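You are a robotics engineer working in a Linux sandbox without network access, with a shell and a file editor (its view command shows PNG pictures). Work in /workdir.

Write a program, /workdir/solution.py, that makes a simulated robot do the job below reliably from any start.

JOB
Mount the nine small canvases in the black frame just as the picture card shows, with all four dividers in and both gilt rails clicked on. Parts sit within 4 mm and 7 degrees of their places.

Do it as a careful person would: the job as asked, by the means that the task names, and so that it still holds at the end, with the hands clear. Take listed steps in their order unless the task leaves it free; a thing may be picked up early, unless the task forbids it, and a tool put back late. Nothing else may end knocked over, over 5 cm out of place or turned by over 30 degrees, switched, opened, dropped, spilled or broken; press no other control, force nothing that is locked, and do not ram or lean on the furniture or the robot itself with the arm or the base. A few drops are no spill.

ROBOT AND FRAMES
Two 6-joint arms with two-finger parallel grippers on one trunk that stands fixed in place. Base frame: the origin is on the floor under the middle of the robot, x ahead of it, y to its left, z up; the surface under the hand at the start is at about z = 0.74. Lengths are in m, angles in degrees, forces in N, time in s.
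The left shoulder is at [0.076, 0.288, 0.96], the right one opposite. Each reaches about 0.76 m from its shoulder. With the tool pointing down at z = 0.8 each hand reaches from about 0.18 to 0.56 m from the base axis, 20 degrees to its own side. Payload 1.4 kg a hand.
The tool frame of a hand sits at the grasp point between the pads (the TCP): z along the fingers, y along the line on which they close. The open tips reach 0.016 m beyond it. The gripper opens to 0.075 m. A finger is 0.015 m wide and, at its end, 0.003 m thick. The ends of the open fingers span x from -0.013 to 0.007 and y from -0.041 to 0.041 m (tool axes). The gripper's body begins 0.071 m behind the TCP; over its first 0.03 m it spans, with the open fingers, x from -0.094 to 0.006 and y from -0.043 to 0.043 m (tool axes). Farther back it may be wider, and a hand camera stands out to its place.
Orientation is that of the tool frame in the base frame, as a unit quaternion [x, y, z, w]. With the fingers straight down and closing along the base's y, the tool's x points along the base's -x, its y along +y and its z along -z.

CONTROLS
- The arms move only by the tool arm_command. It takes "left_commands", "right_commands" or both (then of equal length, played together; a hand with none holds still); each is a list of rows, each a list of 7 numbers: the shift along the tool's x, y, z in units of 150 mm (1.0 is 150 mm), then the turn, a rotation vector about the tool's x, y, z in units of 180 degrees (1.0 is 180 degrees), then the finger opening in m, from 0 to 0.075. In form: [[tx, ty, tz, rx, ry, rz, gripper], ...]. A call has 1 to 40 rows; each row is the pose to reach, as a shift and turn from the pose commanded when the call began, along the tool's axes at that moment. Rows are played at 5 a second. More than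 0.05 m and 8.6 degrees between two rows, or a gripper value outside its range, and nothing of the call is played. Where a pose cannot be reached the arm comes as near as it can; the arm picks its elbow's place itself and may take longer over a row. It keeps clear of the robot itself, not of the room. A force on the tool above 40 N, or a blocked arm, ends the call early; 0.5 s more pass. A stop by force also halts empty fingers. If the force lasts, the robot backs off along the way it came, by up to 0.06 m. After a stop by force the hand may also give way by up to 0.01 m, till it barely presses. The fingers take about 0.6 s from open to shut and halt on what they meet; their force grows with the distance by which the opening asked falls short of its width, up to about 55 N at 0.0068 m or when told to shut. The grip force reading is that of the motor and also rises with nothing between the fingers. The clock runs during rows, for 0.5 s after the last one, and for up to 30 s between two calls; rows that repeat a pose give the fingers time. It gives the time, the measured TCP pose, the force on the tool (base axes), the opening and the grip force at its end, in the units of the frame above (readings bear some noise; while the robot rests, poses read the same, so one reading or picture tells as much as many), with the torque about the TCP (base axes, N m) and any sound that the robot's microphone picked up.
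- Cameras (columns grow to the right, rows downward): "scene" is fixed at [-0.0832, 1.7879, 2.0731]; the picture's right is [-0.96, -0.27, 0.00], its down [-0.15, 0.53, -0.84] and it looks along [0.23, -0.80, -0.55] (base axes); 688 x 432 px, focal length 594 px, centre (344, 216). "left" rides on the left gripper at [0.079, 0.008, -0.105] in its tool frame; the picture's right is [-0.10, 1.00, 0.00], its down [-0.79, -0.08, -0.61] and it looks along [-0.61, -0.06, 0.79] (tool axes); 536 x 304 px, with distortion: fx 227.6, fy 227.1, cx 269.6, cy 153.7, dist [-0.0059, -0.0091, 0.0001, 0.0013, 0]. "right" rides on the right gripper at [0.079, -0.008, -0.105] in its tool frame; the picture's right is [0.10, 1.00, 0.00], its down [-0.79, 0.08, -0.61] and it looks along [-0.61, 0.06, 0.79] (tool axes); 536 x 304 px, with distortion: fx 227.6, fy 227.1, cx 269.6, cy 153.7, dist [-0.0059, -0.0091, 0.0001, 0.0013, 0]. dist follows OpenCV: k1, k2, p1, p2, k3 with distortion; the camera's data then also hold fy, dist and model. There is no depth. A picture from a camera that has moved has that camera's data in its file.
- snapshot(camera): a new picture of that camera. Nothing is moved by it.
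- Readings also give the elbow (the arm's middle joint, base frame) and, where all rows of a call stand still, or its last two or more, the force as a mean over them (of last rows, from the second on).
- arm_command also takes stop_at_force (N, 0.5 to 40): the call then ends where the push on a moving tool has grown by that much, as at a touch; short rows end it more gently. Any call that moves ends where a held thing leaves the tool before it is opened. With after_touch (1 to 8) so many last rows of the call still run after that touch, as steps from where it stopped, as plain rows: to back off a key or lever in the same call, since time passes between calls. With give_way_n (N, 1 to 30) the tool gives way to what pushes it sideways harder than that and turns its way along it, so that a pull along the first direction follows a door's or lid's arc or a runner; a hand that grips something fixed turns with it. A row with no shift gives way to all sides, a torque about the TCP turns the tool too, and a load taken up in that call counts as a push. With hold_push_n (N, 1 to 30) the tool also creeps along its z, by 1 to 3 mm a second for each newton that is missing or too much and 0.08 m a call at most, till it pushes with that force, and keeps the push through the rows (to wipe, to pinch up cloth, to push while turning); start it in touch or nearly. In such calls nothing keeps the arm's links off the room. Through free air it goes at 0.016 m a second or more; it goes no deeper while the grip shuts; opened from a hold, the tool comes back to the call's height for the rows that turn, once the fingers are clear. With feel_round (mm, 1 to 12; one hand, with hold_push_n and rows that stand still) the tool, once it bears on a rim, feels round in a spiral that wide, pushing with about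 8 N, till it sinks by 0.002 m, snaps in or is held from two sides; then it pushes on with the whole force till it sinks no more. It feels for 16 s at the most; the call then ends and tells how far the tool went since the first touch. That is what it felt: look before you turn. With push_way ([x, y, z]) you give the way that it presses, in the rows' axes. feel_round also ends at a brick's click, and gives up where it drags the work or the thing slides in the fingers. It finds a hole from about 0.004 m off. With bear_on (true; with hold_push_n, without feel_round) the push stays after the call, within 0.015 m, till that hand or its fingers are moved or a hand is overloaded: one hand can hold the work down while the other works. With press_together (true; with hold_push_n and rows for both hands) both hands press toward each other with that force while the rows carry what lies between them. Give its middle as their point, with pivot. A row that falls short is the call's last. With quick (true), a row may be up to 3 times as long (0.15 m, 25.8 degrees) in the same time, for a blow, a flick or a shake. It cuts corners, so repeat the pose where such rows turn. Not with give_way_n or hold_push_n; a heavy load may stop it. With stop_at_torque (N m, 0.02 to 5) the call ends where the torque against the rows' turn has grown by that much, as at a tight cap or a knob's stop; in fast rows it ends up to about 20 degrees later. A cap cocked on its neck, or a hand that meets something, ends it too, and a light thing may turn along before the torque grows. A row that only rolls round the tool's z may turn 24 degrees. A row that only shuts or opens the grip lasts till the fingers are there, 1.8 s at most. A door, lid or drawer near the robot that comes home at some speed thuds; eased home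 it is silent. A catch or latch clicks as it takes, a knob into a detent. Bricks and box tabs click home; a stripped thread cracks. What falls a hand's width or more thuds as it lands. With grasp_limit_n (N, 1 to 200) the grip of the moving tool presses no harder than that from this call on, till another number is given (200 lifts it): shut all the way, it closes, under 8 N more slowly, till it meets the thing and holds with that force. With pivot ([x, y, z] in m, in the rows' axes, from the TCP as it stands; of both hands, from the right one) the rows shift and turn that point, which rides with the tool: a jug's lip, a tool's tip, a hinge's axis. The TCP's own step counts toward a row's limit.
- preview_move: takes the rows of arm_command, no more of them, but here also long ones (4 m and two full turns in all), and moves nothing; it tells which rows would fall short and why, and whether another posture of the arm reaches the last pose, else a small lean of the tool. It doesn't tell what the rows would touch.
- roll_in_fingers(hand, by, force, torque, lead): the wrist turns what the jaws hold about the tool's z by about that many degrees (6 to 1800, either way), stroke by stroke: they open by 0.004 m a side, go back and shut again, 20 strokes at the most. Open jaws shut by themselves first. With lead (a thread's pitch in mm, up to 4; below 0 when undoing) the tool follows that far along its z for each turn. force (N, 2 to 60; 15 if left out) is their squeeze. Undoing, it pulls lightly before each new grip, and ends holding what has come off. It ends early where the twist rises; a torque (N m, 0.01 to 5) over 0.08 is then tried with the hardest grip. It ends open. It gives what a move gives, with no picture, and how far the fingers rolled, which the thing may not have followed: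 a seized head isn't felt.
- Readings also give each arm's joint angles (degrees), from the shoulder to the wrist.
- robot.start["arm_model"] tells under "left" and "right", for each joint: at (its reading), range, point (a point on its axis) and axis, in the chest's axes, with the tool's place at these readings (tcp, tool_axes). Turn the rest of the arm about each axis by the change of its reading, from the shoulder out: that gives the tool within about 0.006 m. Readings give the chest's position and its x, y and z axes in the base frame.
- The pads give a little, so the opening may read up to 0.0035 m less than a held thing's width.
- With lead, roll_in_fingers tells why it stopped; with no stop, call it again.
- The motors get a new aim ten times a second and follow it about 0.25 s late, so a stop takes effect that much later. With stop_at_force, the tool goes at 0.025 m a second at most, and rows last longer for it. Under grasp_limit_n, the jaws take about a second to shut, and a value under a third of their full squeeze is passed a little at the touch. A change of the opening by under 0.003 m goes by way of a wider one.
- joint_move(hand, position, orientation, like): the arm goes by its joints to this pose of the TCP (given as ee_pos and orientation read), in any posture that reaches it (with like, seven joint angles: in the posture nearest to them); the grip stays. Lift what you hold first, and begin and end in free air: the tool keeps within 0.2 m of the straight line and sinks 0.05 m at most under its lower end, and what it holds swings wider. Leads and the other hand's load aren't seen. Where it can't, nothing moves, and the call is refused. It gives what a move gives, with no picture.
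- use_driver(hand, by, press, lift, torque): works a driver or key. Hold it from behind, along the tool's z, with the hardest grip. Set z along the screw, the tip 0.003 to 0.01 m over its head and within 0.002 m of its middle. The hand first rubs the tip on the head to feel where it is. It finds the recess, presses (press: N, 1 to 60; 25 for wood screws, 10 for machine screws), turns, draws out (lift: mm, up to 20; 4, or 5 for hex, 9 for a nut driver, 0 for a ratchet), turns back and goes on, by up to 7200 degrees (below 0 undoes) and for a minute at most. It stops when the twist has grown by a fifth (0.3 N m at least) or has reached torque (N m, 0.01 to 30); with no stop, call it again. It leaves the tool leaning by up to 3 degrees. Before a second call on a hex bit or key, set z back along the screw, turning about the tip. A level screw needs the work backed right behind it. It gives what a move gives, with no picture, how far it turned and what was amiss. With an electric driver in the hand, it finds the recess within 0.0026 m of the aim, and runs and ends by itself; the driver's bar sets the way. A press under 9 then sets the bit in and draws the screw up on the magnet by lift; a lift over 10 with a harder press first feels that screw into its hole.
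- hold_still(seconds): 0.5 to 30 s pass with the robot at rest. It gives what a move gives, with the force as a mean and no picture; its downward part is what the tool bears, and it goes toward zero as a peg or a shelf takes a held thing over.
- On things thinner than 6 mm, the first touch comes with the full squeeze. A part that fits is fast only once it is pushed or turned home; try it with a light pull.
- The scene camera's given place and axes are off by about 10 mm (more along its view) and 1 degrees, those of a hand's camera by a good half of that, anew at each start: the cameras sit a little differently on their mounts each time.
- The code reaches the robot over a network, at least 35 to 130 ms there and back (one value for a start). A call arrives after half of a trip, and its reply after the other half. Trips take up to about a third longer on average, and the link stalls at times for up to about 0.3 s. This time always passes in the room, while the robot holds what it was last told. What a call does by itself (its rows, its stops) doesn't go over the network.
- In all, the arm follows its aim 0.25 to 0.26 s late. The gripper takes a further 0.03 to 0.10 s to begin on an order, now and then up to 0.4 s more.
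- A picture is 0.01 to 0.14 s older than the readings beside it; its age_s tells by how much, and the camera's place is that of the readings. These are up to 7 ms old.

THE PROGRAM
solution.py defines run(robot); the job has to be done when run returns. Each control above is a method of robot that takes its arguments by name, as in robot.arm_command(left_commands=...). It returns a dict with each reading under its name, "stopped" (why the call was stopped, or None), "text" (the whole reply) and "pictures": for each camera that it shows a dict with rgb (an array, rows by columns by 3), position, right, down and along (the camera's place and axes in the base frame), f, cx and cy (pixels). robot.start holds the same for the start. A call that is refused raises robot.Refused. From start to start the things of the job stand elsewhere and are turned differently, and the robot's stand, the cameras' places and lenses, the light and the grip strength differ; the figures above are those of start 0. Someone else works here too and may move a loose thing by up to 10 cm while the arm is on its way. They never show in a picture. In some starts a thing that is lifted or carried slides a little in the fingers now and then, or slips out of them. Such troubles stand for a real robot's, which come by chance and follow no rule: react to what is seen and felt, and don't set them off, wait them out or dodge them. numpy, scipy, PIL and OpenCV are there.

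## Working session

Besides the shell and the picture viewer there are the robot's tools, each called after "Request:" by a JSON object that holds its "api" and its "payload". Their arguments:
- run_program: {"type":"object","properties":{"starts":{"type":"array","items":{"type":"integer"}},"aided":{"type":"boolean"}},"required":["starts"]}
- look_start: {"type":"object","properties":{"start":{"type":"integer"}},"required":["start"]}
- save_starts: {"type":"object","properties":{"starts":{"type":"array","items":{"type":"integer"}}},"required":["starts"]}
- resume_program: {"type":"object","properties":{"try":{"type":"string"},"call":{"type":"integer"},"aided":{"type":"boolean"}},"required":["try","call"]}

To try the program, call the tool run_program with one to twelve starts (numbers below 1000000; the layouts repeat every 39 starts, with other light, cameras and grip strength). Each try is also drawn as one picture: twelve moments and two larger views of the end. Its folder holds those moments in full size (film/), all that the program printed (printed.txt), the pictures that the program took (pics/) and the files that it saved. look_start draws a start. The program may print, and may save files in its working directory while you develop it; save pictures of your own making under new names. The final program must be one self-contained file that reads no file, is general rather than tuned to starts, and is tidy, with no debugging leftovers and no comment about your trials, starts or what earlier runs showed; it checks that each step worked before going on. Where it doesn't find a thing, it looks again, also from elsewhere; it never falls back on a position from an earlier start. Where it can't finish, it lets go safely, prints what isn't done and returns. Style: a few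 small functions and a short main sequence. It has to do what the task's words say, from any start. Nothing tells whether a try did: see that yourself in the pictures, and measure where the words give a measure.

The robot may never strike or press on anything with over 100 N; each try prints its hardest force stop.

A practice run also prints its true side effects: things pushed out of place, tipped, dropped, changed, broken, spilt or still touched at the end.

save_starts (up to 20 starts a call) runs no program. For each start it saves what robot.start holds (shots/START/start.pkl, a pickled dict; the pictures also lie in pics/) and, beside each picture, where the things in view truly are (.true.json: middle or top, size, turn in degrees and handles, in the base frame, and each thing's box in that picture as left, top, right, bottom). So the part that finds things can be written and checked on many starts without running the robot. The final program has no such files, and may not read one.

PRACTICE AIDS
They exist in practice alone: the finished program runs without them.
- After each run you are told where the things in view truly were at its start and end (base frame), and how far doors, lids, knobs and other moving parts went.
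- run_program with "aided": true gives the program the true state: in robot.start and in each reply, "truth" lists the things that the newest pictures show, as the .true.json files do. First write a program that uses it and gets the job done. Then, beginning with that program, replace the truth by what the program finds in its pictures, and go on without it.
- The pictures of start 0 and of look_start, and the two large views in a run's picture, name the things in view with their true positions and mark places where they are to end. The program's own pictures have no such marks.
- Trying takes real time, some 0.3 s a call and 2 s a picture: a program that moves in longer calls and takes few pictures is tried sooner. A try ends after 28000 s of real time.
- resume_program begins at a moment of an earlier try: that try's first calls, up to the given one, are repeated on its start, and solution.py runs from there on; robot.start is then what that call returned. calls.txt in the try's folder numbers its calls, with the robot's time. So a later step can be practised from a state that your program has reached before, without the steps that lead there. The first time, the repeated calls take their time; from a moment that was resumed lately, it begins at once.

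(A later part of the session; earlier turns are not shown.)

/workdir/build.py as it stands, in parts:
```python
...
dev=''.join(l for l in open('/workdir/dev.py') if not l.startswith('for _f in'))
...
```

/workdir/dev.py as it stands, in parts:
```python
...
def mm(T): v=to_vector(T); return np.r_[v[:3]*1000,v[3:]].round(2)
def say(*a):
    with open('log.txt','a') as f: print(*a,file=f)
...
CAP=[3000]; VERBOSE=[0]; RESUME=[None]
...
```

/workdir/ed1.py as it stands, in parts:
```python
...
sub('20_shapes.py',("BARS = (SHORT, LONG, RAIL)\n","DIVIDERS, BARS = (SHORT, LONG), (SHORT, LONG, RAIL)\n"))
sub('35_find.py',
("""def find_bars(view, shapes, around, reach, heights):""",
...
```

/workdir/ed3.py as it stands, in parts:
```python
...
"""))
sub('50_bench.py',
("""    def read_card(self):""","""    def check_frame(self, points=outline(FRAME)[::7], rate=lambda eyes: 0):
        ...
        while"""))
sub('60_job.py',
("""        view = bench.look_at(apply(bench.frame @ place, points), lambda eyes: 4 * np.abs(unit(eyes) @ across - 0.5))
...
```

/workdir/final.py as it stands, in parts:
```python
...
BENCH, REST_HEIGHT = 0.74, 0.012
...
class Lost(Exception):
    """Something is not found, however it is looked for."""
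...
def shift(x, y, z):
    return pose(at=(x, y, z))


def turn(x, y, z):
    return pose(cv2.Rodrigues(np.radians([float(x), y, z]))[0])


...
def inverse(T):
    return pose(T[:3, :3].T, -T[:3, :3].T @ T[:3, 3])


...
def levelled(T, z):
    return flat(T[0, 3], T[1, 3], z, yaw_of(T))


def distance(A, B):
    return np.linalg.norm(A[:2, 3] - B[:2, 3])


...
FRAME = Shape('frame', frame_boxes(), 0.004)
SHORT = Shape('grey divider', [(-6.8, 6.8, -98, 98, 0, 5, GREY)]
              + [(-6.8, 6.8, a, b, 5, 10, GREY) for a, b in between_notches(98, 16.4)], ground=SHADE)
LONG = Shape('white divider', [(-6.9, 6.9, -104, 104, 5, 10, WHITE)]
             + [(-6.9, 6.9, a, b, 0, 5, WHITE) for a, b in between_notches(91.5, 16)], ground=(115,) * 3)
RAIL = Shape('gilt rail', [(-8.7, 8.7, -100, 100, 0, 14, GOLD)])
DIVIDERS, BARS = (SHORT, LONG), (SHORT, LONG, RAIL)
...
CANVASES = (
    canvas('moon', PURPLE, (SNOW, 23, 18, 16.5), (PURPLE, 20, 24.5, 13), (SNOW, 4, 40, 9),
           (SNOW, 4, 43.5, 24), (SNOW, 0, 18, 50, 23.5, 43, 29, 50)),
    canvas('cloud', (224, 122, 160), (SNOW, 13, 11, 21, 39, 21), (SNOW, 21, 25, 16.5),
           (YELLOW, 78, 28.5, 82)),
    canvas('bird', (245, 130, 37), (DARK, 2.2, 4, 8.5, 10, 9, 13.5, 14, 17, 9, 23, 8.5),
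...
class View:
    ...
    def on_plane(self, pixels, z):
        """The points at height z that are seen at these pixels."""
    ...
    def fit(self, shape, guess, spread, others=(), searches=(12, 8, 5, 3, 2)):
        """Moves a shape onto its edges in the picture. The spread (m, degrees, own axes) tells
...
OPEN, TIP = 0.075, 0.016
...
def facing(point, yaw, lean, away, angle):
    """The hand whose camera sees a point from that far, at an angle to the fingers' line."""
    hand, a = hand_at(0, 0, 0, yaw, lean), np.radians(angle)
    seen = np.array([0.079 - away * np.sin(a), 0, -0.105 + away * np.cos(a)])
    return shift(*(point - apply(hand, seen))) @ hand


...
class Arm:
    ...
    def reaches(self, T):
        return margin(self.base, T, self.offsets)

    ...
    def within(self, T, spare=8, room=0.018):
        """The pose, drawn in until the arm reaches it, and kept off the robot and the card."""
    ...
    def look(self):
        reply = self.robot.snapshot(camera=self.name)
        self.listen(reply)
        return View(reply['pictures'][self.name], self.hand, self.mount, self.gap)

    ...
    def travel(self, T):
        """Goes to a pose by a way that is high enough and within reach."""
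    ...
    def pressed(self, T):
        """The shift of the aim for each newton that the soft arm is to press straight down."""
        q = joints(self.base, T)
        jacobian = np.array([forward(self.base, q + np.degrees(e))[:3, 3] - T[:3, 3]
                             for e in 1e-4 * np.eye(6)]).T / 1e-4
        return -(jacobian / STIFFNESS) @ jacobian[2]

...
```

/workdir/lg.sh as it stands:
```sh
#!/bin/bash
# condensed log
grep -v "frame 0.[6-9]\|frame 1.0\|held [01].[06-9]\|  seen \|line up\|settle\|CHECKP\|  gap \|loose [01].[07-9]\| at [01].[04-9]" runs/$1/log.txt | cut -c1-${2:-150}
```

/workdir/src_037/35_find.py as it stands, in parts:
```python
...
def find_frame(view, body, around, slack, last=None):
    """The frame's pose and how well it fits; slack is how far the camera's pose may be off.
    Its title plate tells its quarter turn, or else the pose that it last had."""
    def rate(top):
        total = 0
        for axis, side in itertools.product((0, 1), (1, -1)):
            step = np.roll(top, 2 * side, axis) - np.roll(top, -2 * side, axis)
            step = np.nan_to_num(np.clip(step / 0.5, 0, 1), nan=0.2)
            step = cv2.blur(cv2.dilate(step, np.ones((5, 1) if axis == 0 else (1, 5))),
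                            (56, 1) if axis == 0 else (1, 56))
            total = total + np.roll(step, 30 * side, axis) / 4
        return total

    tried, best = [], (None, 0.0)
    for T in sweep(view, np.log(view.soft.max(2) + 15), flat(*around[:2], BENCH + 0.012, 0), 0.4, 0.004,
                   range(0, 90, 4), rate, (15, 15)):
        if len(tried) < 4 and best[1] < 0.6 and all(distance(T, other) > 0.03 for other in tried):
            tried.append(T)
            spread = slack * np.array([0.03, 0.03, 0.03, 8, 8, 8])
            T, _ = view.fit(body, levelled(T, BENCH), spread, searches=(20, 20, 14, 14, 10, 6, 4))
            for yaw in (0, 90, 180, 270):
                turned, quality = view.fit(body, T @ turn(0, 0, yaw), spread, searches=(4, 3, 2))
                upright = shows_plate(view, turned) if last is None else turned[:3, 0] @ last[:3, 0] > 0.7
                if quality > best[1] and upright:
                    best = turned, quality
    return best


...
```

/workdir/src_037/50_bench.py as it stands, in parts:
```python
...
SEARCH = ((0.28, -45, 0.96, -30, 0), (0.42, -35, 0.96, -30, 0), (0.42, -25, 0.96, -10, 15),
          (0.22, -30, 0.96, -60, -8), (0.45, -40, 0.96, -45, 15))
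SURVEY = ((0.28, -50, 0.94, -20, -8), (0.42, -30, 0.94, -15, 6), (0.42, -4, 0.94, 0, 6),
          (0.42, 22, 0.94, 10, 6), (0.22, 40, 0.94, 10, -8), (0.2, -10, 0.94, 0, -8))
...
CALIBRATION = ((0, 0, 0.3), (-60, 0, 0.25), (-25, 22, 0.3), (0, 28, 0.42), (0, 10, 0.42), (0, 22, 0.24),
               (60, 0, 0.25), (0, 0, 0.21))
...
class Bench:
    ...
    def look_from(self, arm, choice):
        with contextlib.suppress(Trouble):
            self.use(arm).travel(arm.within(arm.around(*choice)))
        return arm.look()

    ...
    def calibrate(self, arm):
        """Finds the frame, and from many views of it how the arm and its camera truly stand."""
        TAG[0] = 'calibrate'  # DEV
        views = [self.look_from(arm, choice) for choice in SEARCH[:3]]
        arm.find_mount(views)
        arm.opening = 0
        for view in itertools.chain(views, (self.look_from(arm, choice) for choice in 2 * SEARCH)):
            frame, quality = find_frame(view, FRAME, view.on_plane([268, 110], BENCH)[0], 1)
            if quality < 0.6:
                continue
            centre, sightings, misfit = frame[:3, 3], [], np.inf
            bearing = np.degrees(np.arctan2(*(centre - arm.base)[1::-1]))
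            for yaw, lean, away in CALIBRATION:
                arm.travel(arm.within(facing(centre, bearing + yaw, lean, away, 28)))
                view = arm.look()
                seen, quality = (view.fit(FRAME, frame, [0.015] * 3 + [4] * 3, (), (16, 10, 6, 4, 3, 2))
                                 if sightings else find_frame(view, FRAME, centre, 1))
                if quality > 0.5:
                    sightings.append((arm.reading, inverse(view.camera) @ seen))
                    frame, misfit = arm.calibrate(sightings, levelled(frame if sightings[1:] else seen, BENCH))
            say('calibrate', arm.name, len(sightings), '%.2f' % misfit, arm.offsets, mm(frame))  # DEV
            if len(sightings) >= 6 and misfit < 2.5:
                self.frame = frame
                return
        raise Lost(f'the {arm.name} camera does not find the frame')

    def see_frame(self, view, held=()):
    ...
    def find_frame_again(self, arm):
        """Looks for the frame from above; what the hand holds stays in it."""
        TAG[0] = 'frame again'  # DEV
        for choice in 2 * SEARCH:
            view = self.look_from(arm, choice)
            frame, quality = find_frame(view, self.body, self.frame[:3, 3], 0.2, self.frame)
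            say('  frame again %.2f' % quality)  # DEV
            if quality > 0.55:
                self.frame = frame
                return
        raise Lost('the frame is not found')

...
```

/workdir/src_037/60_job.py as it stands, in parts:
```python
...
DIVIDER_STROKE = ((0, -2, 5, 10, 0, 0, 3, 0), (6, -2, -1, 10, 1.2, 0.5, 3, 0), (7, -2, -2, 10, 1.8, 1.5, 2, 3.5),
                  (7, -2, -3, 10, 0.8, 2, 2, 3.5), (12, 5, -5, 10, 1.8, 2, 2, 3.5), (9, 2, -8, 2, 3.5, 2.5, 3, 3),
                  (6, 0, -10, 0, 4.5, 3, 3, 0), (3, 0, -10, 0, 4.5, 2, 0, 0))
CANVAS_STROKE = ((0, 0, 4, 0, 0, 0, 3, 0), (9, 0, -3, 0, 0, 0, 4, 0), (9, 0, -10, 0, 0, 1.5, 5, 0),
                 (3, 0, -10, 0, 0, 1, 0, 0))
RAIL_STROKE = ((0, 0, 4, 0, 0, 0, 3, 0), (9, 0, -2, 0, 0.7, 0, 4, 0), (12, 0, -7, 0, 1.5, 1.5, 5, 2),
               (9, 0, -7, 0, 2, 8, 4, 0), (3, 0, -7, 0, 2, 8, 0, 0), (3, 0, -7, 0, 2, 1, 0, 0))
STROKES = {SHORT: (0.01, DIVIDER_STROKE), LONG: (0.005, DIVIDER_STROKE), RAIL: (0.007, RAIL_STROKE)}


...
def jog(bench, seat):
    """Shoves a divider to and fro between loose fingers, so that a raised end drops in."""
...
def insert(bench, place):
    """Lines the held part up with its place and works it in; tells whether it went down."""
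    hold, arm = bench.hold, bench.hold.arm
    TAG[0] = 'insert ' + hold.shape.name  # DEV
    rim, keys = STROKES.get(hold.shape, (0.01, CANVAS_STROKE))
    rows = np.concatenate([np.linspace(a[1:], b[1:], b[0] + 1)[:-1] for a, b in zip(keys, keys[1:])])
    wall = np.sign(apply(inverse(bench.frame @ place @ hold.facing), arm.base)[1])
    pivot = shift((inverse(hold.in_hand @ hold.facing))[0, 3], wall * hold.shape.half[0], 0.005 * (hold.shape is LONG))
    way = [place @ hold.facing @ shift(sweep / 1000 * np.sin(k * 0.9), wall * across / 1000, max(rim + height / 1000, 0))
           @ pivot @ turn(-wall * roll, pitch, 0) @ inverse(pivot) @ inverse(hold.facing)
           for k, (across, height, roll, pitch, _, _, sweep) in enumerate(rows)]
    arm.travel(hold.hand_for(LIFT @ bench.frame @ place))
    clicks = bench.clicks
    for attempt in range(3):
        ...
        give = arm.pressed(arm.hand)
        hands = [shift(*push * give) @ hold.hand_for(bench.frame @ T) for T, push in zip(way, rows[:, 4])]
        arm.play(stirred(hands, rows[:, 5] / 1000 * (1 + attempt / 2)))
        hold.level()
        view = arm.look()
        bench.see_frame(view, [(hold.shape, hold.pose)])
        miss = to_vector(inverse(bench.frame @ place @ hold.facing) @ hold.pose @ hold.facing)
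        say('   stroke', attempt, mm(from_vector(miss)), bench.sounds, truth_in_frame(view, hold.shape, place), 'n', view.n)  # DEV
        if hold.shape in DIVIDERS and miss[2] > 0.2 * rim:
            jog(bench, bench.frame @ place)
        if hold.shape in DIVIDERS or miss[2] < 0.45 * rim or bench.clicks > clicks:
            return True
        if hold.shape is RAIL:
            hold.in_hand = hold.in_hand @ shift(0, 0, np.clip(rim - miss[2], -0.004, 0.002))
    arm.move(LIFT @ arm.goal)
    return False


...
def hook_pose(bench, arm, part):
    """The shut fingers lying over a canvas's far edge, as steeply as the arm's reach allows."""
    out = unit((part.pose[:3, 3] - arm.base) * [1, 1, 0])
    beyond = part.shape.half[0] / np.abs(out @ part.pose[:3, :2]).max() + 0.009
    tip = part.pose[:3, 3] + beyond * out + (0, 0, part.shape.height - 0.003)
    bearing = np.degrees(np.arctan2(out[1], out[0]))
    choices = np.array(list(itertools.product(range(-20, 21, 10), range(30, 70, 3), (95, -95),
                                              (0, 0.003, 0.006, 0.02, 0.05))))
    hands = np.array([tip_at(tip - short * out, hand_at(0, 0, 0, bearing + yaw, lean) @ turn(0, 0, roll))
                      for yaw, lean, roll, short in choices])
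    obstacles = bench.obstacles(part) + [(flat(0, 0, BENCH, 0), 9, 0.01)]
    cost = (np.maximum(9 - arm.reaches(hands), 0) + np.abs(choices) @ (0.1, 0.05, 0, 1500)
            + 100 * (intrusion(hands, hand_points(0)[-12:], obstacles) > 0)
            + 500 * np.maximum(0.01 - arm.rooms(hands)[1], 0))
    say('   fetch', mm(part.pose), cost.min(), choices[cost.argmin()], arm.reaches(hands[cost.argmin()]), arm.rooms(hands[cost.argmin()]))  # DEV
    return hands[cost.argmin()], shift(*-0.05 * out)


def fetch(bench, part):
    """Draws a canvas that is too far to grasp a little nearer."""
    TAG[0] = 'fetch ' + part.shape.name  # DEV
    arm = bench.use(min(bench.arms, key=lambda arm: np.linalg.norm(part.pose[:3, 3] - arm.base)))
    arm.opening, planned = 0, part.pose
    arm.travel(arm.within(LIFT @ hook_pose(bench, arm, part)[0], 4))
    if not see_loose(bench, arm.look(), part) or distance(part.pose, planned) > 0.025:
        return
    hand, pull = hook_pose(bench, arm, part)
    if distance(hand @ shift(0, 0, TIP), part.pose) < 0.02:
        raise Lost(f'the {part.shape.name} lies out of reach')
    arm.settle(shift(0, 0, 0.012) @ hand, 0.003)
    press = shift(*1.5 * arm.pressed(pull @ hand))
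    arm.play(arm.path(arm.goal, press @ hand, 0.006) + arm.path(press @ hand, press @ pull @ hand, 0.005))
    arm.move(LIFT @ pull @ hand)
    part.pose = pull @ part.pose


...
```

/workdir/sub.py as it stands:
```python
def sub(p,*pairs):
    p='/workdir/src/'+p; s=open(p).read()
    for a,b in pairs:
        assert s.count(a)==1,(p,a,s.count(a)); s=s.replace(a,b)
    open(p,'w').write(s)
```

```bash
cd /workdir && cat > t49.py <<'E'
import glob,re,sys
import numpy as np
for d in sorted(sum((glob.glob('runs/'+p+'_start*') for p in sys.argv[1:]),[])):
    try: L=open(d+'/log.txt').read().split('\n')
    except: continue
    plan=''
    for i,l in enumerate(L):
        if ' PLAN ' in l: plan=l
        if 'held' in l: held=l[l.find('T('):]
        if 'stroke' in l and 'divider' in plan:
            v=np.array(l[l.index('[')+1:l.index(']')].split(),float)
            if v[2]>(2 if 'grey' in plan else 1) or abs(v[0])>2.4:
                nxt=next((x for x in L[i:i+12] if 'sits' in x),'')
                print(d[5:].ljust(12),plan.split()[2],v[[0,1,2,3,4]].round(1),l[l.find('TRUE'):l.rfind(')')+1],'->',nxt[nxt.find('TRUE'):nxt.rfind(')')+1],held)
E
python3 t49.py 036 037; grep -c stroke runs/037*/log.txt; ./lg.sh 037_start35 170 | sed -n '18,75p'
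```

```text
036_start13  grey [ 0.5  1.   7.5 -1.4 -0.2] TRUE(-2 -6 z 0..10 yaw 1) -> TRUE(-1 -6 z 0..10 yaw 1) T(2 -1 -1 tilt 10/10) n 45
036_start20  white [0.1 0.3 1.8 1.8 0.3] TRUE(0 0 z 0..3 yaw 0) -> TRUE(0 0 z 0..0 yaw 0) T(-11 3 -4 tilt 10/10) n 65
036_start21  white [-0.5 -0.   1.9  1.2  0.7] TRUE(-1 -1 z 0..0 yaw 0) -> TRUE(-0 -1 z 0..0 yaw 0) T(-6 4 -2 tilt 10/10) n 81
036_start26  white [0.2 1.2 3.6 1.4 0. ] TRUE(-1 1 z 3..5 yaw 1) -> TRUE(-1 1 z 0..0 yaw 0) T(2 -1 -0 tilt 10/10) n 77
036_start8   grey [-0.5  0.6  3.5 -0.8 -0.2] TRUE(1 1 z 0..0 yaw 1) -> TRUE(-0 1 z 0..0 yaw 1) T(2 4 -2 tilt 9/10) n 40
036_start9   grey [ 6.2  2.   2.6 -0.7 -0.2] TRUE(-3 6 z 0..11 yaw 0) -> TRUE(-2 7 z 0..11 yaw 0) T(1 5 1 tilt 10/10) n 58
036_start9   white [-0.5  0.2  1.   1.3  0.2] TRUE(0 1 z 0..0 yaw 0) -> TRUE(-1 1 z 0..0 yaw 0) T(-4 1 -2 tilt 10/10) n 95
037_start31  grey [ 5.  -0.   2.5 -1.2 -0.3] TRUE(-1 4 z 0..10 yaw 1) -> TRUE(-1 4 z 0..10 yaw 1) T(2 3 1 tilt 10/10) n 48
037_start32  white [3.9 4.4 9.8 2.5 0. ] TRUE(-4 4 z 9..10 yaw 0) -> TRUE(-1 4 z 5..14 yaw 86) T(2 -1 -1 tilt 10/10) n 71
037_start34  white [ 2.6 -0.4 -0.3  1.3  0.1] TRUE(1 1 z 0..1 yaw 0) -> TRUE(0 1 z 0..0 yaw 0) T(-13 4 0 tilt 10/10) n 71
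037_start35  grey [ 3.6  0.4  3.5 -1.5 -0.4] TRUE(0 4 z 0..10 yaw 0) -> TRUE(0 4 z 0..10 yaw 0) T(2 -2 -3 tilt 9/10) n 57
037_start36  grey [ 0.6  0.3  5.3  0.8 -0. ] TRUE(1 -4 z 0..10 yaw 0) -> TRUE(-0 -4 z 0..10 yaw 0) T(-3 -2 3 tilt 10/10) n 60
037_start38  white [-0.7  0.1  1.3  1.1  0.1] TRUE(-0 0 z 0..0 yaw 1) -> TRUE(-0 0 z 0..0 yaw 0) T(-0 0 -2 tilt 10/10) n 75
runs/037_start17/log.txt:19
runs/037_start20/log.txt:15
runs/037_start24/log.txt:15
runs/037_start3/log.txt:12
runs/037_start31/log.txt:16
runs/037_start32/log.txt:17
runs/037_start33/log.txt:0
runs/037_start34/log.txt:15
runs/037_start35/log.txt:17
runs/037_start36/log.txt:16
runs/037_start38/log.txt:15
runs/037_start8/log.txt:15
121 PLAN bird canvas 0.0 right side -0 lean 0 [367. -29. 740. -52.] [ 330. -460.  740.  -89.] False 
   set down [ 0.46 -1.41 -0.84  0.23 -0.11  0.17]
DRAW [539.41 -18.43 740.     0.     0.   -89.29] [400.   -18.43 740.     0.     0.   -89.29]
   slide 1.3 left [-107.    -64.77   25.8  -118.71  118.71   16.68]
191 PLAN grey divider 0.6 left side 90 lean 0 [516. 218. 750. -89.] [409.   3. 746. -89.] True 
    dip 0.67 shown 1.00
   stroke 0 [ 1.1  -0.24 -0.01 -0.73 -0.46  0.07] [] TRUE(0 1 z 0..0 yaw 1) n 48
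   sits grey divider [0.94 0.93] [1. 0. 0. 0.] apart 1.20 off [-0.1  0.5  0.2  0.1  0.7 -0.3] TRUE(1 1 z 0..0 yaw 0) n 50
281 PLAN grey divider 1.0 left side 90 lean 8 [515. 306. 750. -89.] [412. -58. 747. -90.] True 
    dip 0.73 shown 1.00
    held 0.58 [ 0.08 -0.13  0.02 -0.01 -0.02 -0.08] T(-1 -6 2 tilt 1/1) n 53
   stroke 0 [ 3.59  0.43  3.49 -1.54 -0.41 -0.04] [] TRUE(0 4 z 0..10 yaw 0) n 58
   sits grey divider [0.84 0.86] [1. 0. 0. 0.] apart 1.03 off [ 0.3  4.2 -0.2 -1.2 -3.3  9. ] TRUE(0 4 z 0..10 yaw 0) n 60
388 PLAN grey divider 0.0 right side 90 lean 0 [410. -61. 751. -90.] [ 414. -260.  740.  -90.] False askew
    loose 0.12 [ 2.05  0.14 -0.02  0.    0.01  1.12] ends 0.19 T(-2 6 0 tilt 3/0) n 61
  found grey divider [417.05 -44.83 748.56  -0.19  -0.04  93.62] 0.90 askew
  found white divider [509.24 175.79 751.66  -0.01  -0.06  90.41] 0.88 
  found white divider [511.29 260.65 751.77  -0.19  -0.2   90.26] 0.84 
423 PLAN grey divider 0.0 right side -90 lean 0 [417. -45. 749.  94.] [ 358. -380.  740.   32.] False askew
   set down [-2.6   1.77  0.27  0.04 -0.04  0.16]
462 PLAN grey divider 0.0 right side -90 lean 0 [ 355. -380.  740.   32.] [414. -46. 746.  92.] True 
    dip 1.16 shown 1.00
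   stroke 0 [ 0.88  0.5   0.11  1.16 -0.05 -0.14] [] TRUE(-0 -1 z 0..1 yaw 0) n 75
   sits grey divider [0.91 0.92] [1. 0. 0. 0.] apart 1.02 off [-0.  -0.5 -0.1  0.2 -0.4 -0.2] TRUE(-0 -1 z 0..0 yaw 0) n 77
528 PLAN white divider 0.1 left side -90 lean 0 [509. 176. 752.  90.] [379. -17. 746.   2.] True 
    dip 0.02 shown 1.00
    frame 0.50 [ 1.97 -1.71  1.47 -0.62 -0.35 -1.69]
   stroke 0 [ 1.24 -0.18  0.21  1.02  0.22 -0.13] [] TRUE(-0 -1 z 0..0 yaw 0) n 85
   sits white divider [0.82 0.67] [1. 0. 0. 0.] apart 1.19 off [ 0.1  0.8  0.1 -0.   0.8 -0.1] TRUE(-0 0 z 0..0 yaw 0) n 87
636 PLAN white divider 0.5 left side -90 lean 8 [511. 261. 752.  90.] [442. -26. 747.   1.] True 
    dip 0.01 shown 1.00
   stroke 0 [ 0.39  0.49 -0.37  1.67  0.4   0.11] [] TRUE(-0 -1 z 0..0 yaw 0) n 95
   sits white divider [0.65 0.67] [1. 0. 0. 0.] apart 1.02 off [-0.   0.8  0.3  0.1  0.6 -0.1] TRUE(0 -0 z 0..0 yaw 0) n 97
728 PLAN bird canvas 0.5 right side 90 lean 10 [ 329. -460.  740.  -89.] [474. -89. 747. -88.] True 
    frame 0.46 [ 1.7   3.   -4.28  1.4  -0.28  1.  ]
   stroke 0 [ 0.45  0.71 -2.31  0.43  0.24  0.27] [] TRUE(-1 -1 z 0..0 yaw 0) n 105
   sits bird canvas [0.95 0.95] [ 0.9  -0.08 -0.19 -0.11] apart 1.51 off [-0.2 -1.2 -0.3 -0.1 -1.  -0.3] TRUE(-1 -2 z 0..0 yaw 0) n 107
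820 PLAN barn canvas 0.0 right side 180 lean 0 [ 402. -325.  733.   87.] [410. -79. 746. -87.] True 
   stroke 0 [ 1.26  0.35 -1.24 -0.55  0.01  0.21] [] TRUE(-1 -0 z 0..1 yaw 0) n 113
   sits barn canvas [0.9  0.96] [ 0.95 -0.39 -0.58 -0.38] apart 1.49 off [ 0.3 -1.4 -0.   0.4 -1.4 -0. ] TRUE(-0 -1 z 0..0 yaw 0) n 115
866 PLAN cloud canvas 2.0 right side 90 lean 10 [ 455. -195.  739.    0.] [472.  -8. 746. -87.] True 
   stroke 0 [ 0.79  0.58 -1.26  0.37  0.11  0.25] [] TRUE(-2 -1 z 0..1 yaw 0) n 122
   sits cloud canvas [0.99 0.98] [ 0.96  0.25 -0.02  0.29] apart 1.48 off [-1.3 -0.5 -0.  -1.4 -0.5 -0. ] TRUE(-2 -1 z 0..0 yaw 0) n 124
930 PLAN sun canvas 0.5 right side 90 lean 10 [ 479. -349.  738. -164.] [406. -13. 747. -87.] True 
   stroke 0 [ 0.26 -1.31 -1.69  0.22 -0.03  0.03] [] TRUE(1 -2 z 0..0 yaw 0) n 130
   sits sun canvas [0.94 0.91] [ 0.84 -0.3  -0.46 -0.1 ] apart 1.44 off [ 1.7 -1.6  0.6  1.7 -1.7  0.4] TRUE(1 -2 z 0..0 yaw 0) n 132
970 PLAN mountain canvas 1.2 right side 180 lean 10 [ 489. -482.  735.   97.] [402.  54. 746. -87.] True 
   stroke 0 [ 2.12  0.63 -1.86 -0.38  0.53  0.23] [] TRUE(-0 -1 z 0..0 yaw 0) n 138
   sits mountain canvas [0.96 0.83] [ 0.93 -0.63 -0.45 -0.56] apart 1.25 off [-0.7 -1.4  0.1 -0.6 -1.5  0.3] TRUE(-0 -2 z 0..0 yaw 0) n 140
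1025 PLAN field canvas 1.8 right side 180 lean 10 [ 555. -203.  736.  144.] [343. -81. 746. -87.] True 
    held 0.57 [-0.21 -0.07  0.23  0.01  0.1  -0.06] T(-16 2 1 tilt 0/0) n 145
    held 0.58 [-0.02  0.    0.02  0.02  0.01 -0.  ] T(-16 2 1 tilt 0/0) n 146
   stroke 0 [-0.75  1.5  -0.74 -0.59  0.31 -0.21] [] TRUE(1 -1 z 0..1 yaw 0) n 148
   sits field canvas [0.95 0.94] [ 0.87 -0.07 -0.24 -0.07] apart 1.49 off [ 1.3 -1.1 -0.5  1.3 -1.1 -0.2] TRUE(1 -1 z 0..0 yaw 0) n 150
1115 PLAN lake canvas 3.7 right side 180 lean 20 [ 597. -413.  736.  144.] [336.  50. 746. -87.] True 
   stroke 0 [ 0.33  0.5  -1.4  -0.47  0.44 -0.02] [] TRUE(2 -1 z 0..1 yaw 0) n 158
   sits lake canvas [0.98 0.96] [ 0.95  0.1  -0.34  0.12] apart 1.53 off [ 1.  -0.9 -0.2  1.2 -1.  -0. ] TRUE(2 -2 z 0..0 yaw 0) n 160
1192 PLAN moon canvas inf left side -0 lean 26 [ 713. -300.  734.   32.] [468.  56. 746. -87.] True 
```

```bash
cd /workdir && grep -n "fetch\|CHECKPOINT.*\(field\|mountain\|tree\)\|TROUBLE" runs/037_start3/log.txt | cut -c1-200 | head -30; grep -n -A12 "PLAN field" runs/037_start3/log.txt | head -30 | cut -c1-200; grep -h "fetch" runs/037*/log.txt runs/036*/log.txt | grep -v " 79[0-9]\.\| 80[0-9]\." | cut -c1-150 | head -50
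```

```text
355:CHECKPOINT 397 tree canvas
357:   fetch [ 763.28 -353.26  733.02    0.09    0.02  -66.44] 4.15 [ 10.  63. -95.   0.] 11.750817150930045 [0.37 0.02]
359:   fetch [ 756.64 -348.66  739.28    0.72   -0.38  -66.97] 3.0 [ 0. 60. 95.  0.] 9.686361793935074 [0.37 0.05]
363:CHECKPOINT 405 tree canvas
375:CHECKPOINT 420 tree canvas
402:CHECKPOINT 445 mountain canvas
404:   fetch [ 724.95 -571.31  738.11    0.05   -0.34 -134.86] 8.951895586599 [ 10.  69. -95.   0.] 4.498104413401 [ 0.34 10.13]
406:   fetch [ 722.49 -567.34  741.2     0.77   -0.21 -133.72] 4.45 [ 10.  69. -95.   0.] 9.101293058068714 [0.33 9.94]
408:CHECKPOINT 450 mountain canvas
410:   fetch [ 676.28 -548.25  741.2     0.77   -0.21 -133.72] 2.4000000000000004 [ 0. 48. 95.  0.] 17.39282098765687 [0.31 7.58]
414:   fetch [ 676.83 -551.05  740.71    0.31   -1.92 -134.53] 2.4000000000000004 [ 0. 48. 95.  0.] 15.641088135750149 [0.32 7.71]
416:CHECKPOINT 456 mountain canvas
425:CHECKPOINT 468 mountain canvas
461:CHECKPOINT 500 field canvas
463:   fetch [ 804.73 -457.8   738.44    0.17   -0.14  -35.55] 36.70528677732838 [ 10.  69. -95.   0.] -23.255286777328383 [0.41 4.39]
465:   fetch [ 799.87 -454.7   739.98    0.57   -0.29  -34.91] 34.00704040274107 [ 10.  69. -95.   0.] -20.557040402741066 [0.4  4.26]
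466:  TROUBLE the right arm has no room to work there
467:CHECKPOINT 503 field canvas
469:   fetch [ 799.87 -454.7   739.98    0.57   -0.29  -34.91] 34.00704040274107 [ 10.  69. -95.   0.] -20.557040402741066 [0.4  4.26]
471:   fetch [ 800.37 -453.29  740.52    0.59   -0.49  -34.9 ] 34.048697125063235 [ 10.  69. -95.   0.] -20.598697125063232 [0.4  4.19]
472:  TROUBLE the right arm has no room to work there
473:CHECKPOINT 506 field canvas
475:   fetch [ 800.37 -453.29  740.52    0.59   -0.49  -34.9 ] 34.048697125063235 [ 10.  69. -95.   0.] -20.598697125063232 [0.4  4.19]
477:   fetch [ 800.46 -452.09  740.82    0.52   -0.5   -35.  ] 33.96184742616374 [ 10.  69. -95.   0.] -20.511847426163744 [0.4  4.13]
478:  TROUBLE the right arm has no room to work there
479:CHECKPOINT 509 field canvas
481:   fetch [ 800.46 -452.09  740.82    0.52   -0.5   -35.  ] 33.96184742616374 [ 10.  69. -95.   0.] -20.511847426163744 [0.4  4.13]
483:   fetch [ 800.47 -452.25  740.69    0.43   -0.54  -35.04] 33.993292973798034 [ 10.  69. -95.   0.] -20.543292973798035 [0.4  4.14]
484:  TROUBLE the right arm has no room to work there
485:CHECKPOINT 512 field canvas
462:1148 PLAN field canvas inf left side -0 lean 26 [ 805. -458.  738.  -36.] [ 322. -213.  746.  -90.] True 
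463-   fetch [ 804.73 -457.8   738.44    0.17   -0.14  -35.55] 36.70528677732838 [ 10.  69. -95.   0.] -23.255286777328383 [0.41 4.39]
464-    loose 0.79 [-5.75 -0.29  1.55  0.43 -0.02  0.63] [ 0.74 -0.42 -0.22 -0.1 ] T(-2 -5 0 tilt 0/1) n 165
465-   fetch [ 799.87 -454.7   739.98    0.57   -0.29  -34.91] 34.00704040274107 [ 10.  69. -95.   0.] -20.557040402741066 [0.4  4.26]
466-  TROUBLE the right arm has no room to work there
467-CHECKPOINT 503 field canvas
468:1158 PLAN field canvas inf left side -0 lean 26 [ 800. -455.  740.  -35.] [ 322. -213.  746.  -90.] True 
469-   fetch [ 799.87 -454.7   739.98    0.57   -0.29  -34.91] 34.00704040274107 [ 10.  69. -95.   0.] -20.557040402741066 [0.4  4.26]
470-    loose 0.79 [-0.4   1.45  0.52  0.08 -0.18  0.01] [ 0.75 -0.44 -0.24 -0.09] T(-2 -7 -0 tilt 0/1) n 166
471-   fetch [ 800.37 -453.29  740.52    0.59   -0.49  -34.9 ] 34.048697125063235 [ 10.  69. -95.   0.] -20.598697125063232 [0.4  4.19]
472-  TROUBLE the right arm has no room to work there
473-CHECKPOINT 506 field canvas
474:1161 PLAN field canvas inf left side -0 lean 26 [ 800. -453.  741.  -35.] [ 322. -213.  746.  -90.] True 
475-   fetch [ 800.37 -453.29  740.52    0.59   -0.49  -34.9 ] 34.048697125063235 [ 10.  69. -95.   0.] -20.598697125063232 [0.4  4.19]
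476-    loose 0.83 [-0.61  1.03  0.29 -0.07 -0.04 -0.1 ] [ 0.81 -0.39 -0.2  -0.09] T(-1 -8 -1 tilt 0/1) n 167
477-   fetch [ 800.46 -452.09  740.82    0.52   -0.5   -35.  ] 33.96184742616374 [ 10.  69. -95.   0.] -20.511847426163744 [0.4  4.13]
478-  TROUBLE the right arm has no room to work there
479-CHECKPOINT 509 field canvas
480:1164 PLAN field canvas inf left side -0 lean 26 [ 800. -452.  741.  -35.] [ 322. -213.  746.  -90.] True 
481-   fetch [ 800.46 -452.09  740.82    0.52   -0.5   -35.  ] 33.96184742616374 [ 10.  69. -95.   0.] -20.511847426163744 [0.4  4.13]
482-    loose 0.86 [ 0.09 -0.12 -0.13 -0.07 -0.06 -0.04] [ 0.82 -0.38 -0.18 -0.08] T(-1 -8 -1 tilt 0/1) n 168
483-   fetch [ 800.47 -452.25  740.69    0.43   -0.54  -35.04] 33.993292973798034 [ 10.  69. -95.   0.] -20.543292973798035 [0.4  4.14]
484-  TROUBLE the right arm has no room to work there
485-CHECKPOINT 512 field canvas
486:1167 PLAN field canvas inf left side -0 lean 26 [ 800. -452.  741.  -35.] [ 322. -213.  746.  -90.] True 
487-   fetch [ 800.47 -452.25  740.69    0.43   -0.54  -35.04] 33.993292973798034 [ 10.  69. -95.   0.] -20.543292973798035 [0.4  4.14]
488-    anchor right [ 1.21 -7.41 -1.88  0.24  0.06  0.13]
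489-    anchored [ 1.32 -3.85 -1.03  0.06  0.1   0.19]
490-    loose 0.86 [-0.23 -0.35 -0.06 -0.1  -0.33 -0.35] [ 0.8  -0.4  -0.2  -0.08] T(-1 -7 -1 tilt 0/1) n 169
491-   fetch [ 800.07 -452.4   740.63    0.23   -0.82  -35.39] 33.868841564181295 [ 10.  69. -95.   0.] -20.418841564181296 [0.4  4.15]
   fetch [ 756.17 -345.63  736.79    0.35   -0.22  -87.18] 3.1500000000000004 [ 0. 63. 95.  0.] 10.52947184054157 [0.36 0.18]
   fetch [ 750.51 -345.29  739.83    0.13   -1.12  -86.46] 3.0 [ 0. 60. 95.  0.] 12.540975328709118 [0.36 0.18]
   fetch [ 763.28 -353.26  733.02    0.09    0.02  -66.44] 4.15 [ 10.  63. -95.   0.] 11.750817150930045 [0.37 0.02]
   fetch [ 756.64 -348.66  739.28    0.72   -0.38  -66.97] 3.0 [ 0. 60. 95.  0.] 9.686361793935074 [0.37 0.05]
   fetch [ 724.95 -571.31  738.11    0.05   -0.34 -134.86] 8.951895586599 [ 10.  69. -95.   0.] 4.498104413401 [ 0.34 10.13]
   fetch [ 722.49 -567.34  741.2     0.77   -0.21 -133.72] 4.45 [ 10.  69. -95.   0.] 9.101293058068714 [0.33 9.94]
   fetch [ 676.28 -548.25  741.2     0.77   -0.21 -133.72] 2.4000000000000004 [ 0. 48. 95.  0.] 17.39282098765687 [0.31 7.58]
   fetch [ 676.83 -551.05  740.71    0.31   -1.92 -134.53] 2.4000000000000004 [ 0. 48. 95.  0.] 15.641088135750149 [0.32 7.71]
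   fetch [ 712.62 -299.96  734.35    0.05   -0.34   31.9 ] 2.25 [ 0. 45. 95.  0.] 9.815004339907164 [0.36 2.23]
   fetch [ 707.11 -302.45  738.7    -1.02   -0.12   30.83] 2.25 [ 0. 45. 95.  0.] 16.07041470187009 [0.35 2.36]
   fetch [ 759.29 -194.88  736.43    0.      0.02 -108.63] 4.679921948081044 [ 10.  69. -95.   0.] 8.770078051918956 [0.36 0.05]
   fetch [ 755.22 -195.5   738.33    0.58   -0.06 -107.8 ] 4.300000000000001 [-10.  66.  95.   0.] 11.449379349146382 [0.36 0.08]
   fetch [ 705.64 -202.    738.33    0.58   -0.06 -107.8 ] 2.25 [ 0. 45. 95.  0.] 13.740958484399071 [0.35 0.13]
   fetch [ 707.52 -203.94  728.86   -0.34   -0.11 -109.49] 2.25 [ 0. 45. 95.  0.] 11.07963236582745 [0.35 0.12]
   fetch [ 738.17 -408.38  735.27   -0.21   -0.17   50.01] 2.7 [ 0. 54. 95.  0.] 14.162069462600758 [0.36 0.04]
   fetch [ 733.08 -407.5   738.71   -1.     -0.71   49.59] 2.5500000000000003 [ 0. 51. 95.  0.] 12.671240336672797 [0.36 0.05]
   fetch [ 690.62 -424.48  735.95    0.35    0.67  105.24] 2.25 [ 0. 45. 95.  0.] 20.72888143938968 [0.33 4.67]
   fetch [ 687.68 -431.43  738.96   -0.73    1.51  103.59] 2.25 [ 0. 45. 95.  0.] 22.112559001588394 [0.32 5.  ]
   fetch [ 757.06 -346.59  735.6     0.33   -0.17  -87.3 ] 3.1500000000000004 [ 0. 63. 95.  0.] 15.333098267043376 [0.36 0.43]
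   fetch [ 750.27 -347.63  738.91    0.16   -1.01  -86.5 ] 3.0 [ 0. 60. 95.  0.] 18.479358234709963 [0.36 0.49]
   fetch [ 754.36 -281.57  734.59    0.06    0.21  161.8 ] 2.5500000000000003 [ 0. 51. 95.  0.] 17.474473471161296 [0.38 0.28]
   fetch [ 757.34 -280.5   736.76   -1.45    0.49  160.73] 2.5500000000000003 [ 0. 51. 95.  0.] 14.017852577964064 [0.39 0.23]
   fetch [ 705.85 -432.64  734.55    0.4    -0.04   42.96] 2.1 [ 0. 42. 95.  0.] 19.28569471239394 [0.35 0.34]
   fetch [ 701.5  -430.94  738.7    -0.76   -0.64   42.48] 2.1 [ 0. 42. 95.  0.] 20.029977871289333 [0.35 0.26]
```

```bash
cd /workdir && cat > e.py <<'E'
from sub import sub
sub('35_find.py',
("""            T, _ = view.fit(body, levelled(T, BENCH), spread, searches=(20, 20, 14, 14, 10, 6, 4))
            for yaw in (0, 90, 180, 270):
                turned, quality = view.fit(body, T @ turn(0, 0, yaw), spread, searches=(4, 3, 2))
""","""            rough = [view.fit(body, levelled(T, BENCH), spread, (), searches)[0] for searches in
                     ((20, 20, 14, 14, 10, 6, 4), (10, 10, 8, 8, 6, 4), (6, 6, 6, 5, 5, 4))]
            for guess, yaw in itertools.product(rough, (0, 90, 180, 270)):
                turned, quality = view.fit(body, guess @ turn(0, 0, yaw), spread, (), (4, 3, 2))
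"""))
sub('50_bench.py',
("""          (0.22, -30, 0.96, -60, -8), (0.45, -40, 0.96, -45, 15))
""","""          (0.22, -30, 0.96, -60, -8), (0.45, -40, 0.96, -45, 15), (0.4, -30, 0.96, -25, 22),
          (0.34, -40, 0.93, -45, 14), (0.4, -45, 0.96, -70, 10), (0.33, -20, 0.96, 0, 5))
"""),
("""        for view in itertools.chain(views, (self.look_from(arm, choice) for choice in 2 * SEARCH)):
            frame, quality = find_frame(view, FRAME, view.on_plane([268, 110], BENCH)[0], 1)
            if quality < 0.6:
                continue
            centre, sightings, misfit = frame[:3, 3], [], np.inf
            bearing = np.degrees(np.arctan2(*(centre - arm.base)[1::-1]))
            for yaw, lean, away in CALIBRATION:
                arm.travel(arm.within(facing(centre, bearing + yaw, lean, away, 28)))
                view = arm.look()
                seen, quality = (view.fit(FRAME, frame, [0.015] * 3 + [4] * 3, (), (16, 10, 6, 4, 3, 2))
                                 if sightings else find_frame(view, FRAME, centre, 1))
                if quality > 0.5:
                    sightings.append((arm.reading, inverse(view.camera) @ seen))
                    frame, misfit = arm.calibrate(sightings, levelled(frame if sightings[1:] else seen, BENCH))
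            say('calibrate', arm.name, len(sightings), '%.2f' % misfit, arm.offsets, mm(frame))  # DEV
            if len(sightings) >= 6 and misfit < 2.5:
                self.frame = frame
                return
        raise Lost(f'the {arm.name} camera does not find the frame')
""","""        for view in itertools.chain(views, (self.look_from(arm, choice) for choice in SEARCH)):
            frame, quality = find_frame(view, FRAME, view.on_plane([268, 110], BENCH)[0], 1)
            if quality > 0.6:
                self.frame = frame
                if self.circle_frame(arm) or self.circle_frame(arm):
                    return
        raise Lost(f'the {arm.name} camera does not find the frame')

    def circle_frame(self, arm):
        \"\"\"Calibrates an arm on views of the frame from all round; tells whether they agree.\"\"\"
        centre, sightings, misfit = self.frame[:3, 3], [], np.inf
        bearing = np.degrees(np.arctan2(*(centre - arm.base)[1::-1]))
        for yaw, lean, away in CALIBRATION:
            with contextlib.suppress(Trouble):
                arm.travel(arm.within(facing(centre, bearing + yaw, lean, away, 28)))
            view = arm.look()
            if sightings:
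                spread, searches = [0.015] * 3 + [4] * 3, (16, 10, 6, 4, 3, 2)
                seen, quality = view.fit(FRAME, self.frame, spread, (), searches)
            else:
                seen, quality = find_frame(view, FRAME, centre, 1)
            if quality > (0.5 if sightings else 0.6):
                guess = levelled(self.frame if sightings else seen, BENCH)
                sightings.append((arm.reading, inverse(view.camera) @ seen))
                self.frame, misfit = arm.calibrate(sightings, guess)
        say('calibrate', arm.name, len(sightings), '%.2f' % misfit, arm.offsets, mm(self.frame))  # DEV
        return len(sightings) >= 6 and misfit < 2.5
"""),
("""        for choice in 2 * SEARCH:
            view = self.look_from(arm, choice)
""","""        for choice in SEARCH:
            view = self.look_from(arm, choice)
"""))
sub('60_job.py',
("""STROKES = {SHORT: (0.01, DIVIDER_STROKE), LONG: (0.005, DIVIDER_STROKE), RAIL: (0.007, RAIL_STROKE)}
""","""# For each shape: the height of the rim, the height under which the part has gone in, the stroke.
STROKES = {SHORT: (0.01, 0.009, DIVIDER_STROKE), LONG: (0.005, 0.0045, DIVIDER_STROKE),
           RAIL: (0.007, 0.0032, RAIL_STROKE),
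           **dict.fromkeys(CANVASES, (0.01, 0.0045, CANVAS_STROKE))}
"""),
("    rim, keys = STROKES.get(hold.shape, (0.01, CANVAS_STROKE))\n","    rim, entered, keys = STROKES[hold.shape]\n"),
("""        if hold.shape in DIVIDERS and miss[2] > 0.2 * rim:
            jog(bench, bench.frame @ place)
        if hold.shape in DIVIDERS or miss[2] < 0.45 * rim or bench.clicks > clicks:
""","""        if hold.shape in DIVIDERS and 0.2 * rim < miss[2] < entered:
            jog(bench, bench.frame @ place)
        if miss[2] < entered or bench.clicks > clicks:
"""),
("(0, 0.003, 0.006, 0.02, 0.05))))","(0, 0.003, 0.006, 0.03, 0.036, 0.042, 0.05, 0.07))))"),
("""    cost = (np.maximum(9 - arm.reaches(hands), 0) + np.abs(choices) @ (0.1, 0.05, 0, 1500)
""","""    spare = arm.reaches(hands)
    cost = (np.maximum(9 - spare, 0) + 200 * (spare < 3.5) + np.abs(choices) @ (0.1, 0.05, 0, 1500)
"""),
("""    if distance(hand @ shift(0, 0, TIP), part.pose) < 0.02:
        raise Lost(f'the {part.shape.name} lies out of reach')
""",""),
("""    press = shift(*1.5 * arm.pressed(pull @ hand))
""","""    on_top = distance(hand @ shift(0, 0, TIP), part.pose) < 0.02
    press = shift(*(3 if on_top else 1.5) * arm.pressed(pull @ hand))
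"""))
E
python3 e.py && python3 build.py && cat > solution.py <<'E'
exec(open('/workdir/dev.py').read())
RESUME[0]='037_start3/state_500.pkl'; CAP[0]=1300
E
grep -n "^500\|^ *500" runs/037_start3/calls.txt | cut -c1-100
```

```text
1838 lines; longest 141 over 100: 139
500:500 1148.2 s snapshot
```

Request:
{"api": "resume_program", "payload": {"try": "037_start3", "call": 500, "aided": true}}

```text
start 3: the program ran to its end; ended at 1325 s after 66 calls; force stops 0; side effects: none; picture: runs/038_start3/film.png
truly, at the start (base frame, m): floater frame middle [0.538, -0.135, 0.751], turned -90.0 degrees; short divider middle [0.518, 0.161, 0.757], turned -96.0 degrees; long divider middle [0.513, 0.117, 0.757], turned -96.0 degrees; short divider middle [0.509, 0.073, 0.757], turned -96.0 degrees; long divider middle [0.505, 0.029, 0.757], turned -96.0 degrees; moon canvas middle [0.542, -0.386, 0.751], turned 94.0 degrees; cloud canvas middle [0.448, -0.37, 0.751], turned -33.0 degrees; bird canvas middle [0.395, -0.524, 0.751], turned 69.0 degrees; mountain canvas middle [0.718, -0.571, 0.751], turned -134.0 degrees; sun canvas middle [0.503, -0.494, 0.751], turned -105.0 degrees; barn canvas middle [0.56, -0.309, 0.751], turned 125.0 degrees; lake canvas middle [0.602, -0.47, 0.751], turned -1.0 degrees; tree canvas middle [0.752, -0.354, 0.751], turned -67.0 degrees; field canvas middle [0.795, -0.458, 0.751], turned -36.0 degrees; gilt rail middle [0.476, 0.223, 0.747], turned -96.0 degrees; gilt rail middle [0.509, 0.341, 0.747], turned -104.0 degrees
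truly, at the end (base frame, m): floater frame middle [0.385, -0.155, 0.751], turned -90.0 degrees; short divider middle [0.385, -0.188, 0.751], turned -90.0 degrees; long divider middle [0.419, -0.155, 0.751], turned -180.0 degrees; short divider middle [0.385, -0.122, 0.751], turned -90.0 degrees; long divider middle [0.352, -0.155, 0.751], turned -180.0 degrees; moon canvas middle [0.45, -0.09, 0.757], turned -90.0 degrees; cloud canvas middle [0.451, -0.154, 0.757], turned -90.0 degrees; bird canvas middle [0.451, -0.22, 0.757], turned -90.0 degrees; mountain canvas middle [0.386, -0.089, 0.757], turned -90.0 degrees; sun canvas middle [0.385, -0.154, 0.757], turned -90.0 degrees; barn canvas middle [0.385, -0.221, 0.757], turned -90.0 degrees; tree canvas middle [0.319, -0.155, 0.757], turned -90.0 degrees; field canvas middle [0.361, -0.465, 0.751], turned -60.0 degrees; gilt rail middle [0.476, 0.223, 0.747], turned -96.0 degrees; gilt rail middle [0.509, 0.341, 0.747], turned -104.0 degrees; canvas ledge middle [0.459, 0.51, 0.749], turned -90.0 degrees
Stopped: dev time cap
Not mounted: field canvas, gilt rail, gilt rail. Rails clicked on: 0 of 2.
```

```bash
cd /workdir; cut -c1-170 runs/038_start3/log.txt | head -70
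```

```text
CHECKPOINT 500 field canvas
1148 PLAN field canvas inf left side -0 lean 26 [ 805. -458.  738.  -36.] [ 322. -213.  746.  -90.] True 
   fetch [ 804.73 -457.8   738.44    0.17   -0.14  -35.55] 71.98068302391432 [ 10.    69.   -95.     0.04] 4.469316976085683 [0.37 4.06]
    loose 0.85 [-6.23 -0.46  2.37  0.33 -0.49  0.12] [ 0.82 -0.41 -0.27 -0.09] T(-1 -5 -1 tilt 0/1) n 0
   fetch [ 799.38 -454.56  740.8     0.33   -0.72  -35.42] 62.53279954296113 [ 10.    69.   -95.     0.04] 4.91720045703887 [0.37 3.98]
      settle [ 1.91 -0.63  4.08 -0.29 -0.5  -0.06]
      settle [-2.07 -0.47 -3.76  0.27  0.52  0.1 ]
      settle [ 0.96  1.06  1.36  0.04 -0.15 -0.24]
CHECKPOINT 507 field canvas
1174 PLAN field canvas inf left side -0 lean 26 [ 751. -444.  741.  -35.] [ 322. -213.  746.  -90.] True 
   fetch [ 750.54 -443.87  740.8     0.33   -0.72  -35.42] 3.3000000000000003 [ 0. 66. 95.  0.] 10.346364109386773 [0.35 2.22]
    anchor right [ 0.24  8.9  -2.51 -0.46 -0.01 -0.42]
    anchored [ 0.24  8.9  -2.51 -0.46 -0.01 -0.42]
    loose -0.03 [16.83 16.09  0.14 -0.09 -0.11  2.14] [-0.18 -0.75 -0.55 -0.35] T(19 -6 -1 tilt 0/1) n 1
  found field canvas [ 798.23 -453.16  735.76    0.02   -0.22  -33.5 ] 0.60 
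CHECKPOINT 514 field canvas
1191 PLAN field canvas inf left side -0 lean 26 [ 798. -453.  736.  -34.] [ 322. -213.  746.  -90.] True 
   fetch [ 798.23 -453.16  735.76    0.02   -0.22  -33.5 ] 61.94674433312561 [ 10.    69.   -95.     0.04] 5.5032556668743915 [0.36 3.91]
    loose 0.81 [-6.23 -4.99  4.32  0.2  -0.5  -0.77] [ 0.66 -0.48 -0.26 -0.1 ] T(-2 -4 0 tilt 0/1) n 4
   fetch [ 790.26 -453.87  740.05    0.07   -0.76  -34.27] 50.46070760400024 [ 10.    69.   -95.     0.03] 7.98929239599976 [0.36 4.01]
      settle [-0.87  1.2  -2.15  0.07  0.09  0.08]
      settle [ 0.23 -0.61  1.04  0.01 -0.04 -0.26]
CHECKPOINT 520 field canvas
1210 PLAN field canvas inf left side -0 lean 26 [ 741. -443.  740.  -34.] [ 322. -213.  746.  -90.] True 
   fetch [ 741.44 -443.1   740.05    0.07   -0.76  -34.27] 3.0 [ 0. 60. 95.  0.] 12.111908693611207 [0.35 2.25]
    loose -0.04 [14.74 15.41  0.7   0.03 -0.18  1.82] [-0.19 -0.76 -0.62 -0.38] T(19 -6 -1 tilt 0/1) n 5
  found field canvas [ 786.88 -449.53  735.45    0.01   -0.11  -32.69] 0.60 
CHECKPOINT 526 field canvas
1227 PLAN field canvas inf left side -0 lean 26 [ 787. -450.  735.  -33.] [ 322. -213.  746.  -90.] True 
   fetch [ 786.88 -449.53  735.45    0.01   -0.11  -32.69] 49.3 [ 10.    66.   -95.     0.03] 9.300562418820656 [0.36 3.81]
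    loose 0.76 [-7.14 -2.44  4.65  0.34 -0.64 -0.49] [ 0.61 -0.48 -0.22 -0.12] T(-0 -8 -0 tilt 0/1) n 8
   fetch [ 779.54 -447.72  740.09    0.16   -0.84  -33.18] 48.3 [ 0.   66.   95.    0.03] 11.416463440877626 [0.35 2.11]
      settle [ 0.86  0.55  0.5   0.12 -0.02  0.12]
CHECKPOINT 532 field canvas
1250 PLAN field canvas inf left side -0 lean 26 [ 731. -437.  740.  -33.] [ 322. -213.  746.  -90.] True 
   fetch [ 730.66 -437.19  740.09    0.16   -0.84  -33.18] 2.7 [ 0. 54. 95.  0.] 12.912753297556781 [0.35 2.05]
    loose 0.87 [10.45  6.54 -1.18 -0.51 -0.26 -1.13] [ 0.77 -0.24 -0.55 -0.37] T(-2 -6 1 tilt 0/1) n 9
   fetch [ 743.01 -437.44  739.09   -0.4    -0.94  -34.31] 3.0 [ 0. 60. 95.  0.] 11.523215620303764 [0.35 1.99]
      settle [-0.32  1.19 -1.8   0.13  0.08  0.04]
      settle [ 0.78  0.09  3.11 -0.2  -0.17  0.04]
      settle [-0.09  0.17 -1.23  0.11  0.26  0.11]
CHECKPOINT 539 field canvas
1268 PLAN field canvas 8.6 right side -0 lean 40 [ 694. -427.  739.  -34.] [ 363. -460.  740.  -60.] False 
    loose 0.76 [ 0.35  2.84  0.73 -0.45 -0.02  0.25] [ 0.67 -0.39 -0.28 -0.03] T(-2 -6 0 tilt 0/1) n 10
      settle [-0.26 -0.03 -0.73  0.05 -0.03  0.01]
    at 0.58 [ 0.93 -1.99  1.86 -0.52 -1.05 -0.01] T(-2 -4 -1 tilt 0/1) n 11
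    gap 48.8
    held 0.82 [ 0.27 -0.63  0.28 -0.33  0.96 -0.58] T(-3 -5 -2 tilt 1/1) n 12
      settle [-0.54  0.37 -0.39 -0.03  0.2  -0.15]
   set down [ 1.51 -0.09  1.08  0.06 -0.79 -0.26]
CHECKPOINT 551 field canvas
1295 PLAN field canvas 0.0 right side 90 lean 0 [ 364. -461.  740.  -60.] [ 322. -213.  746.  -90.] True 
    loose 0.72 [-1.99  1.61 -1.06  0.15  0.1   0.58] [ 0.57 -0.2  -0.07 -0.25] T(3 -4 1 tilt 0/0) n 13
      settle [ 0.54  0.1   0.03 -0.03 -0.01  0.01]
    at 0.78 [-1.23  0.41  0.85  0.12 -0.21 -0.16] T(4 -4 0 tilt 0/0) n 14
    gap 48.8
    held 0.89 [ 0.24 -0.19 -0.49  0.12  0.3   0.51] T(-4 -3 1 tilt 0/1) n 15
      settle [ 0.35  0.33 -0.48  0.06  0.01 -0.1 ]
   set down [-0.5  -0.33 -1.05 -0.15 -0.13 -0.11]
END cpu 11 calls 566
```

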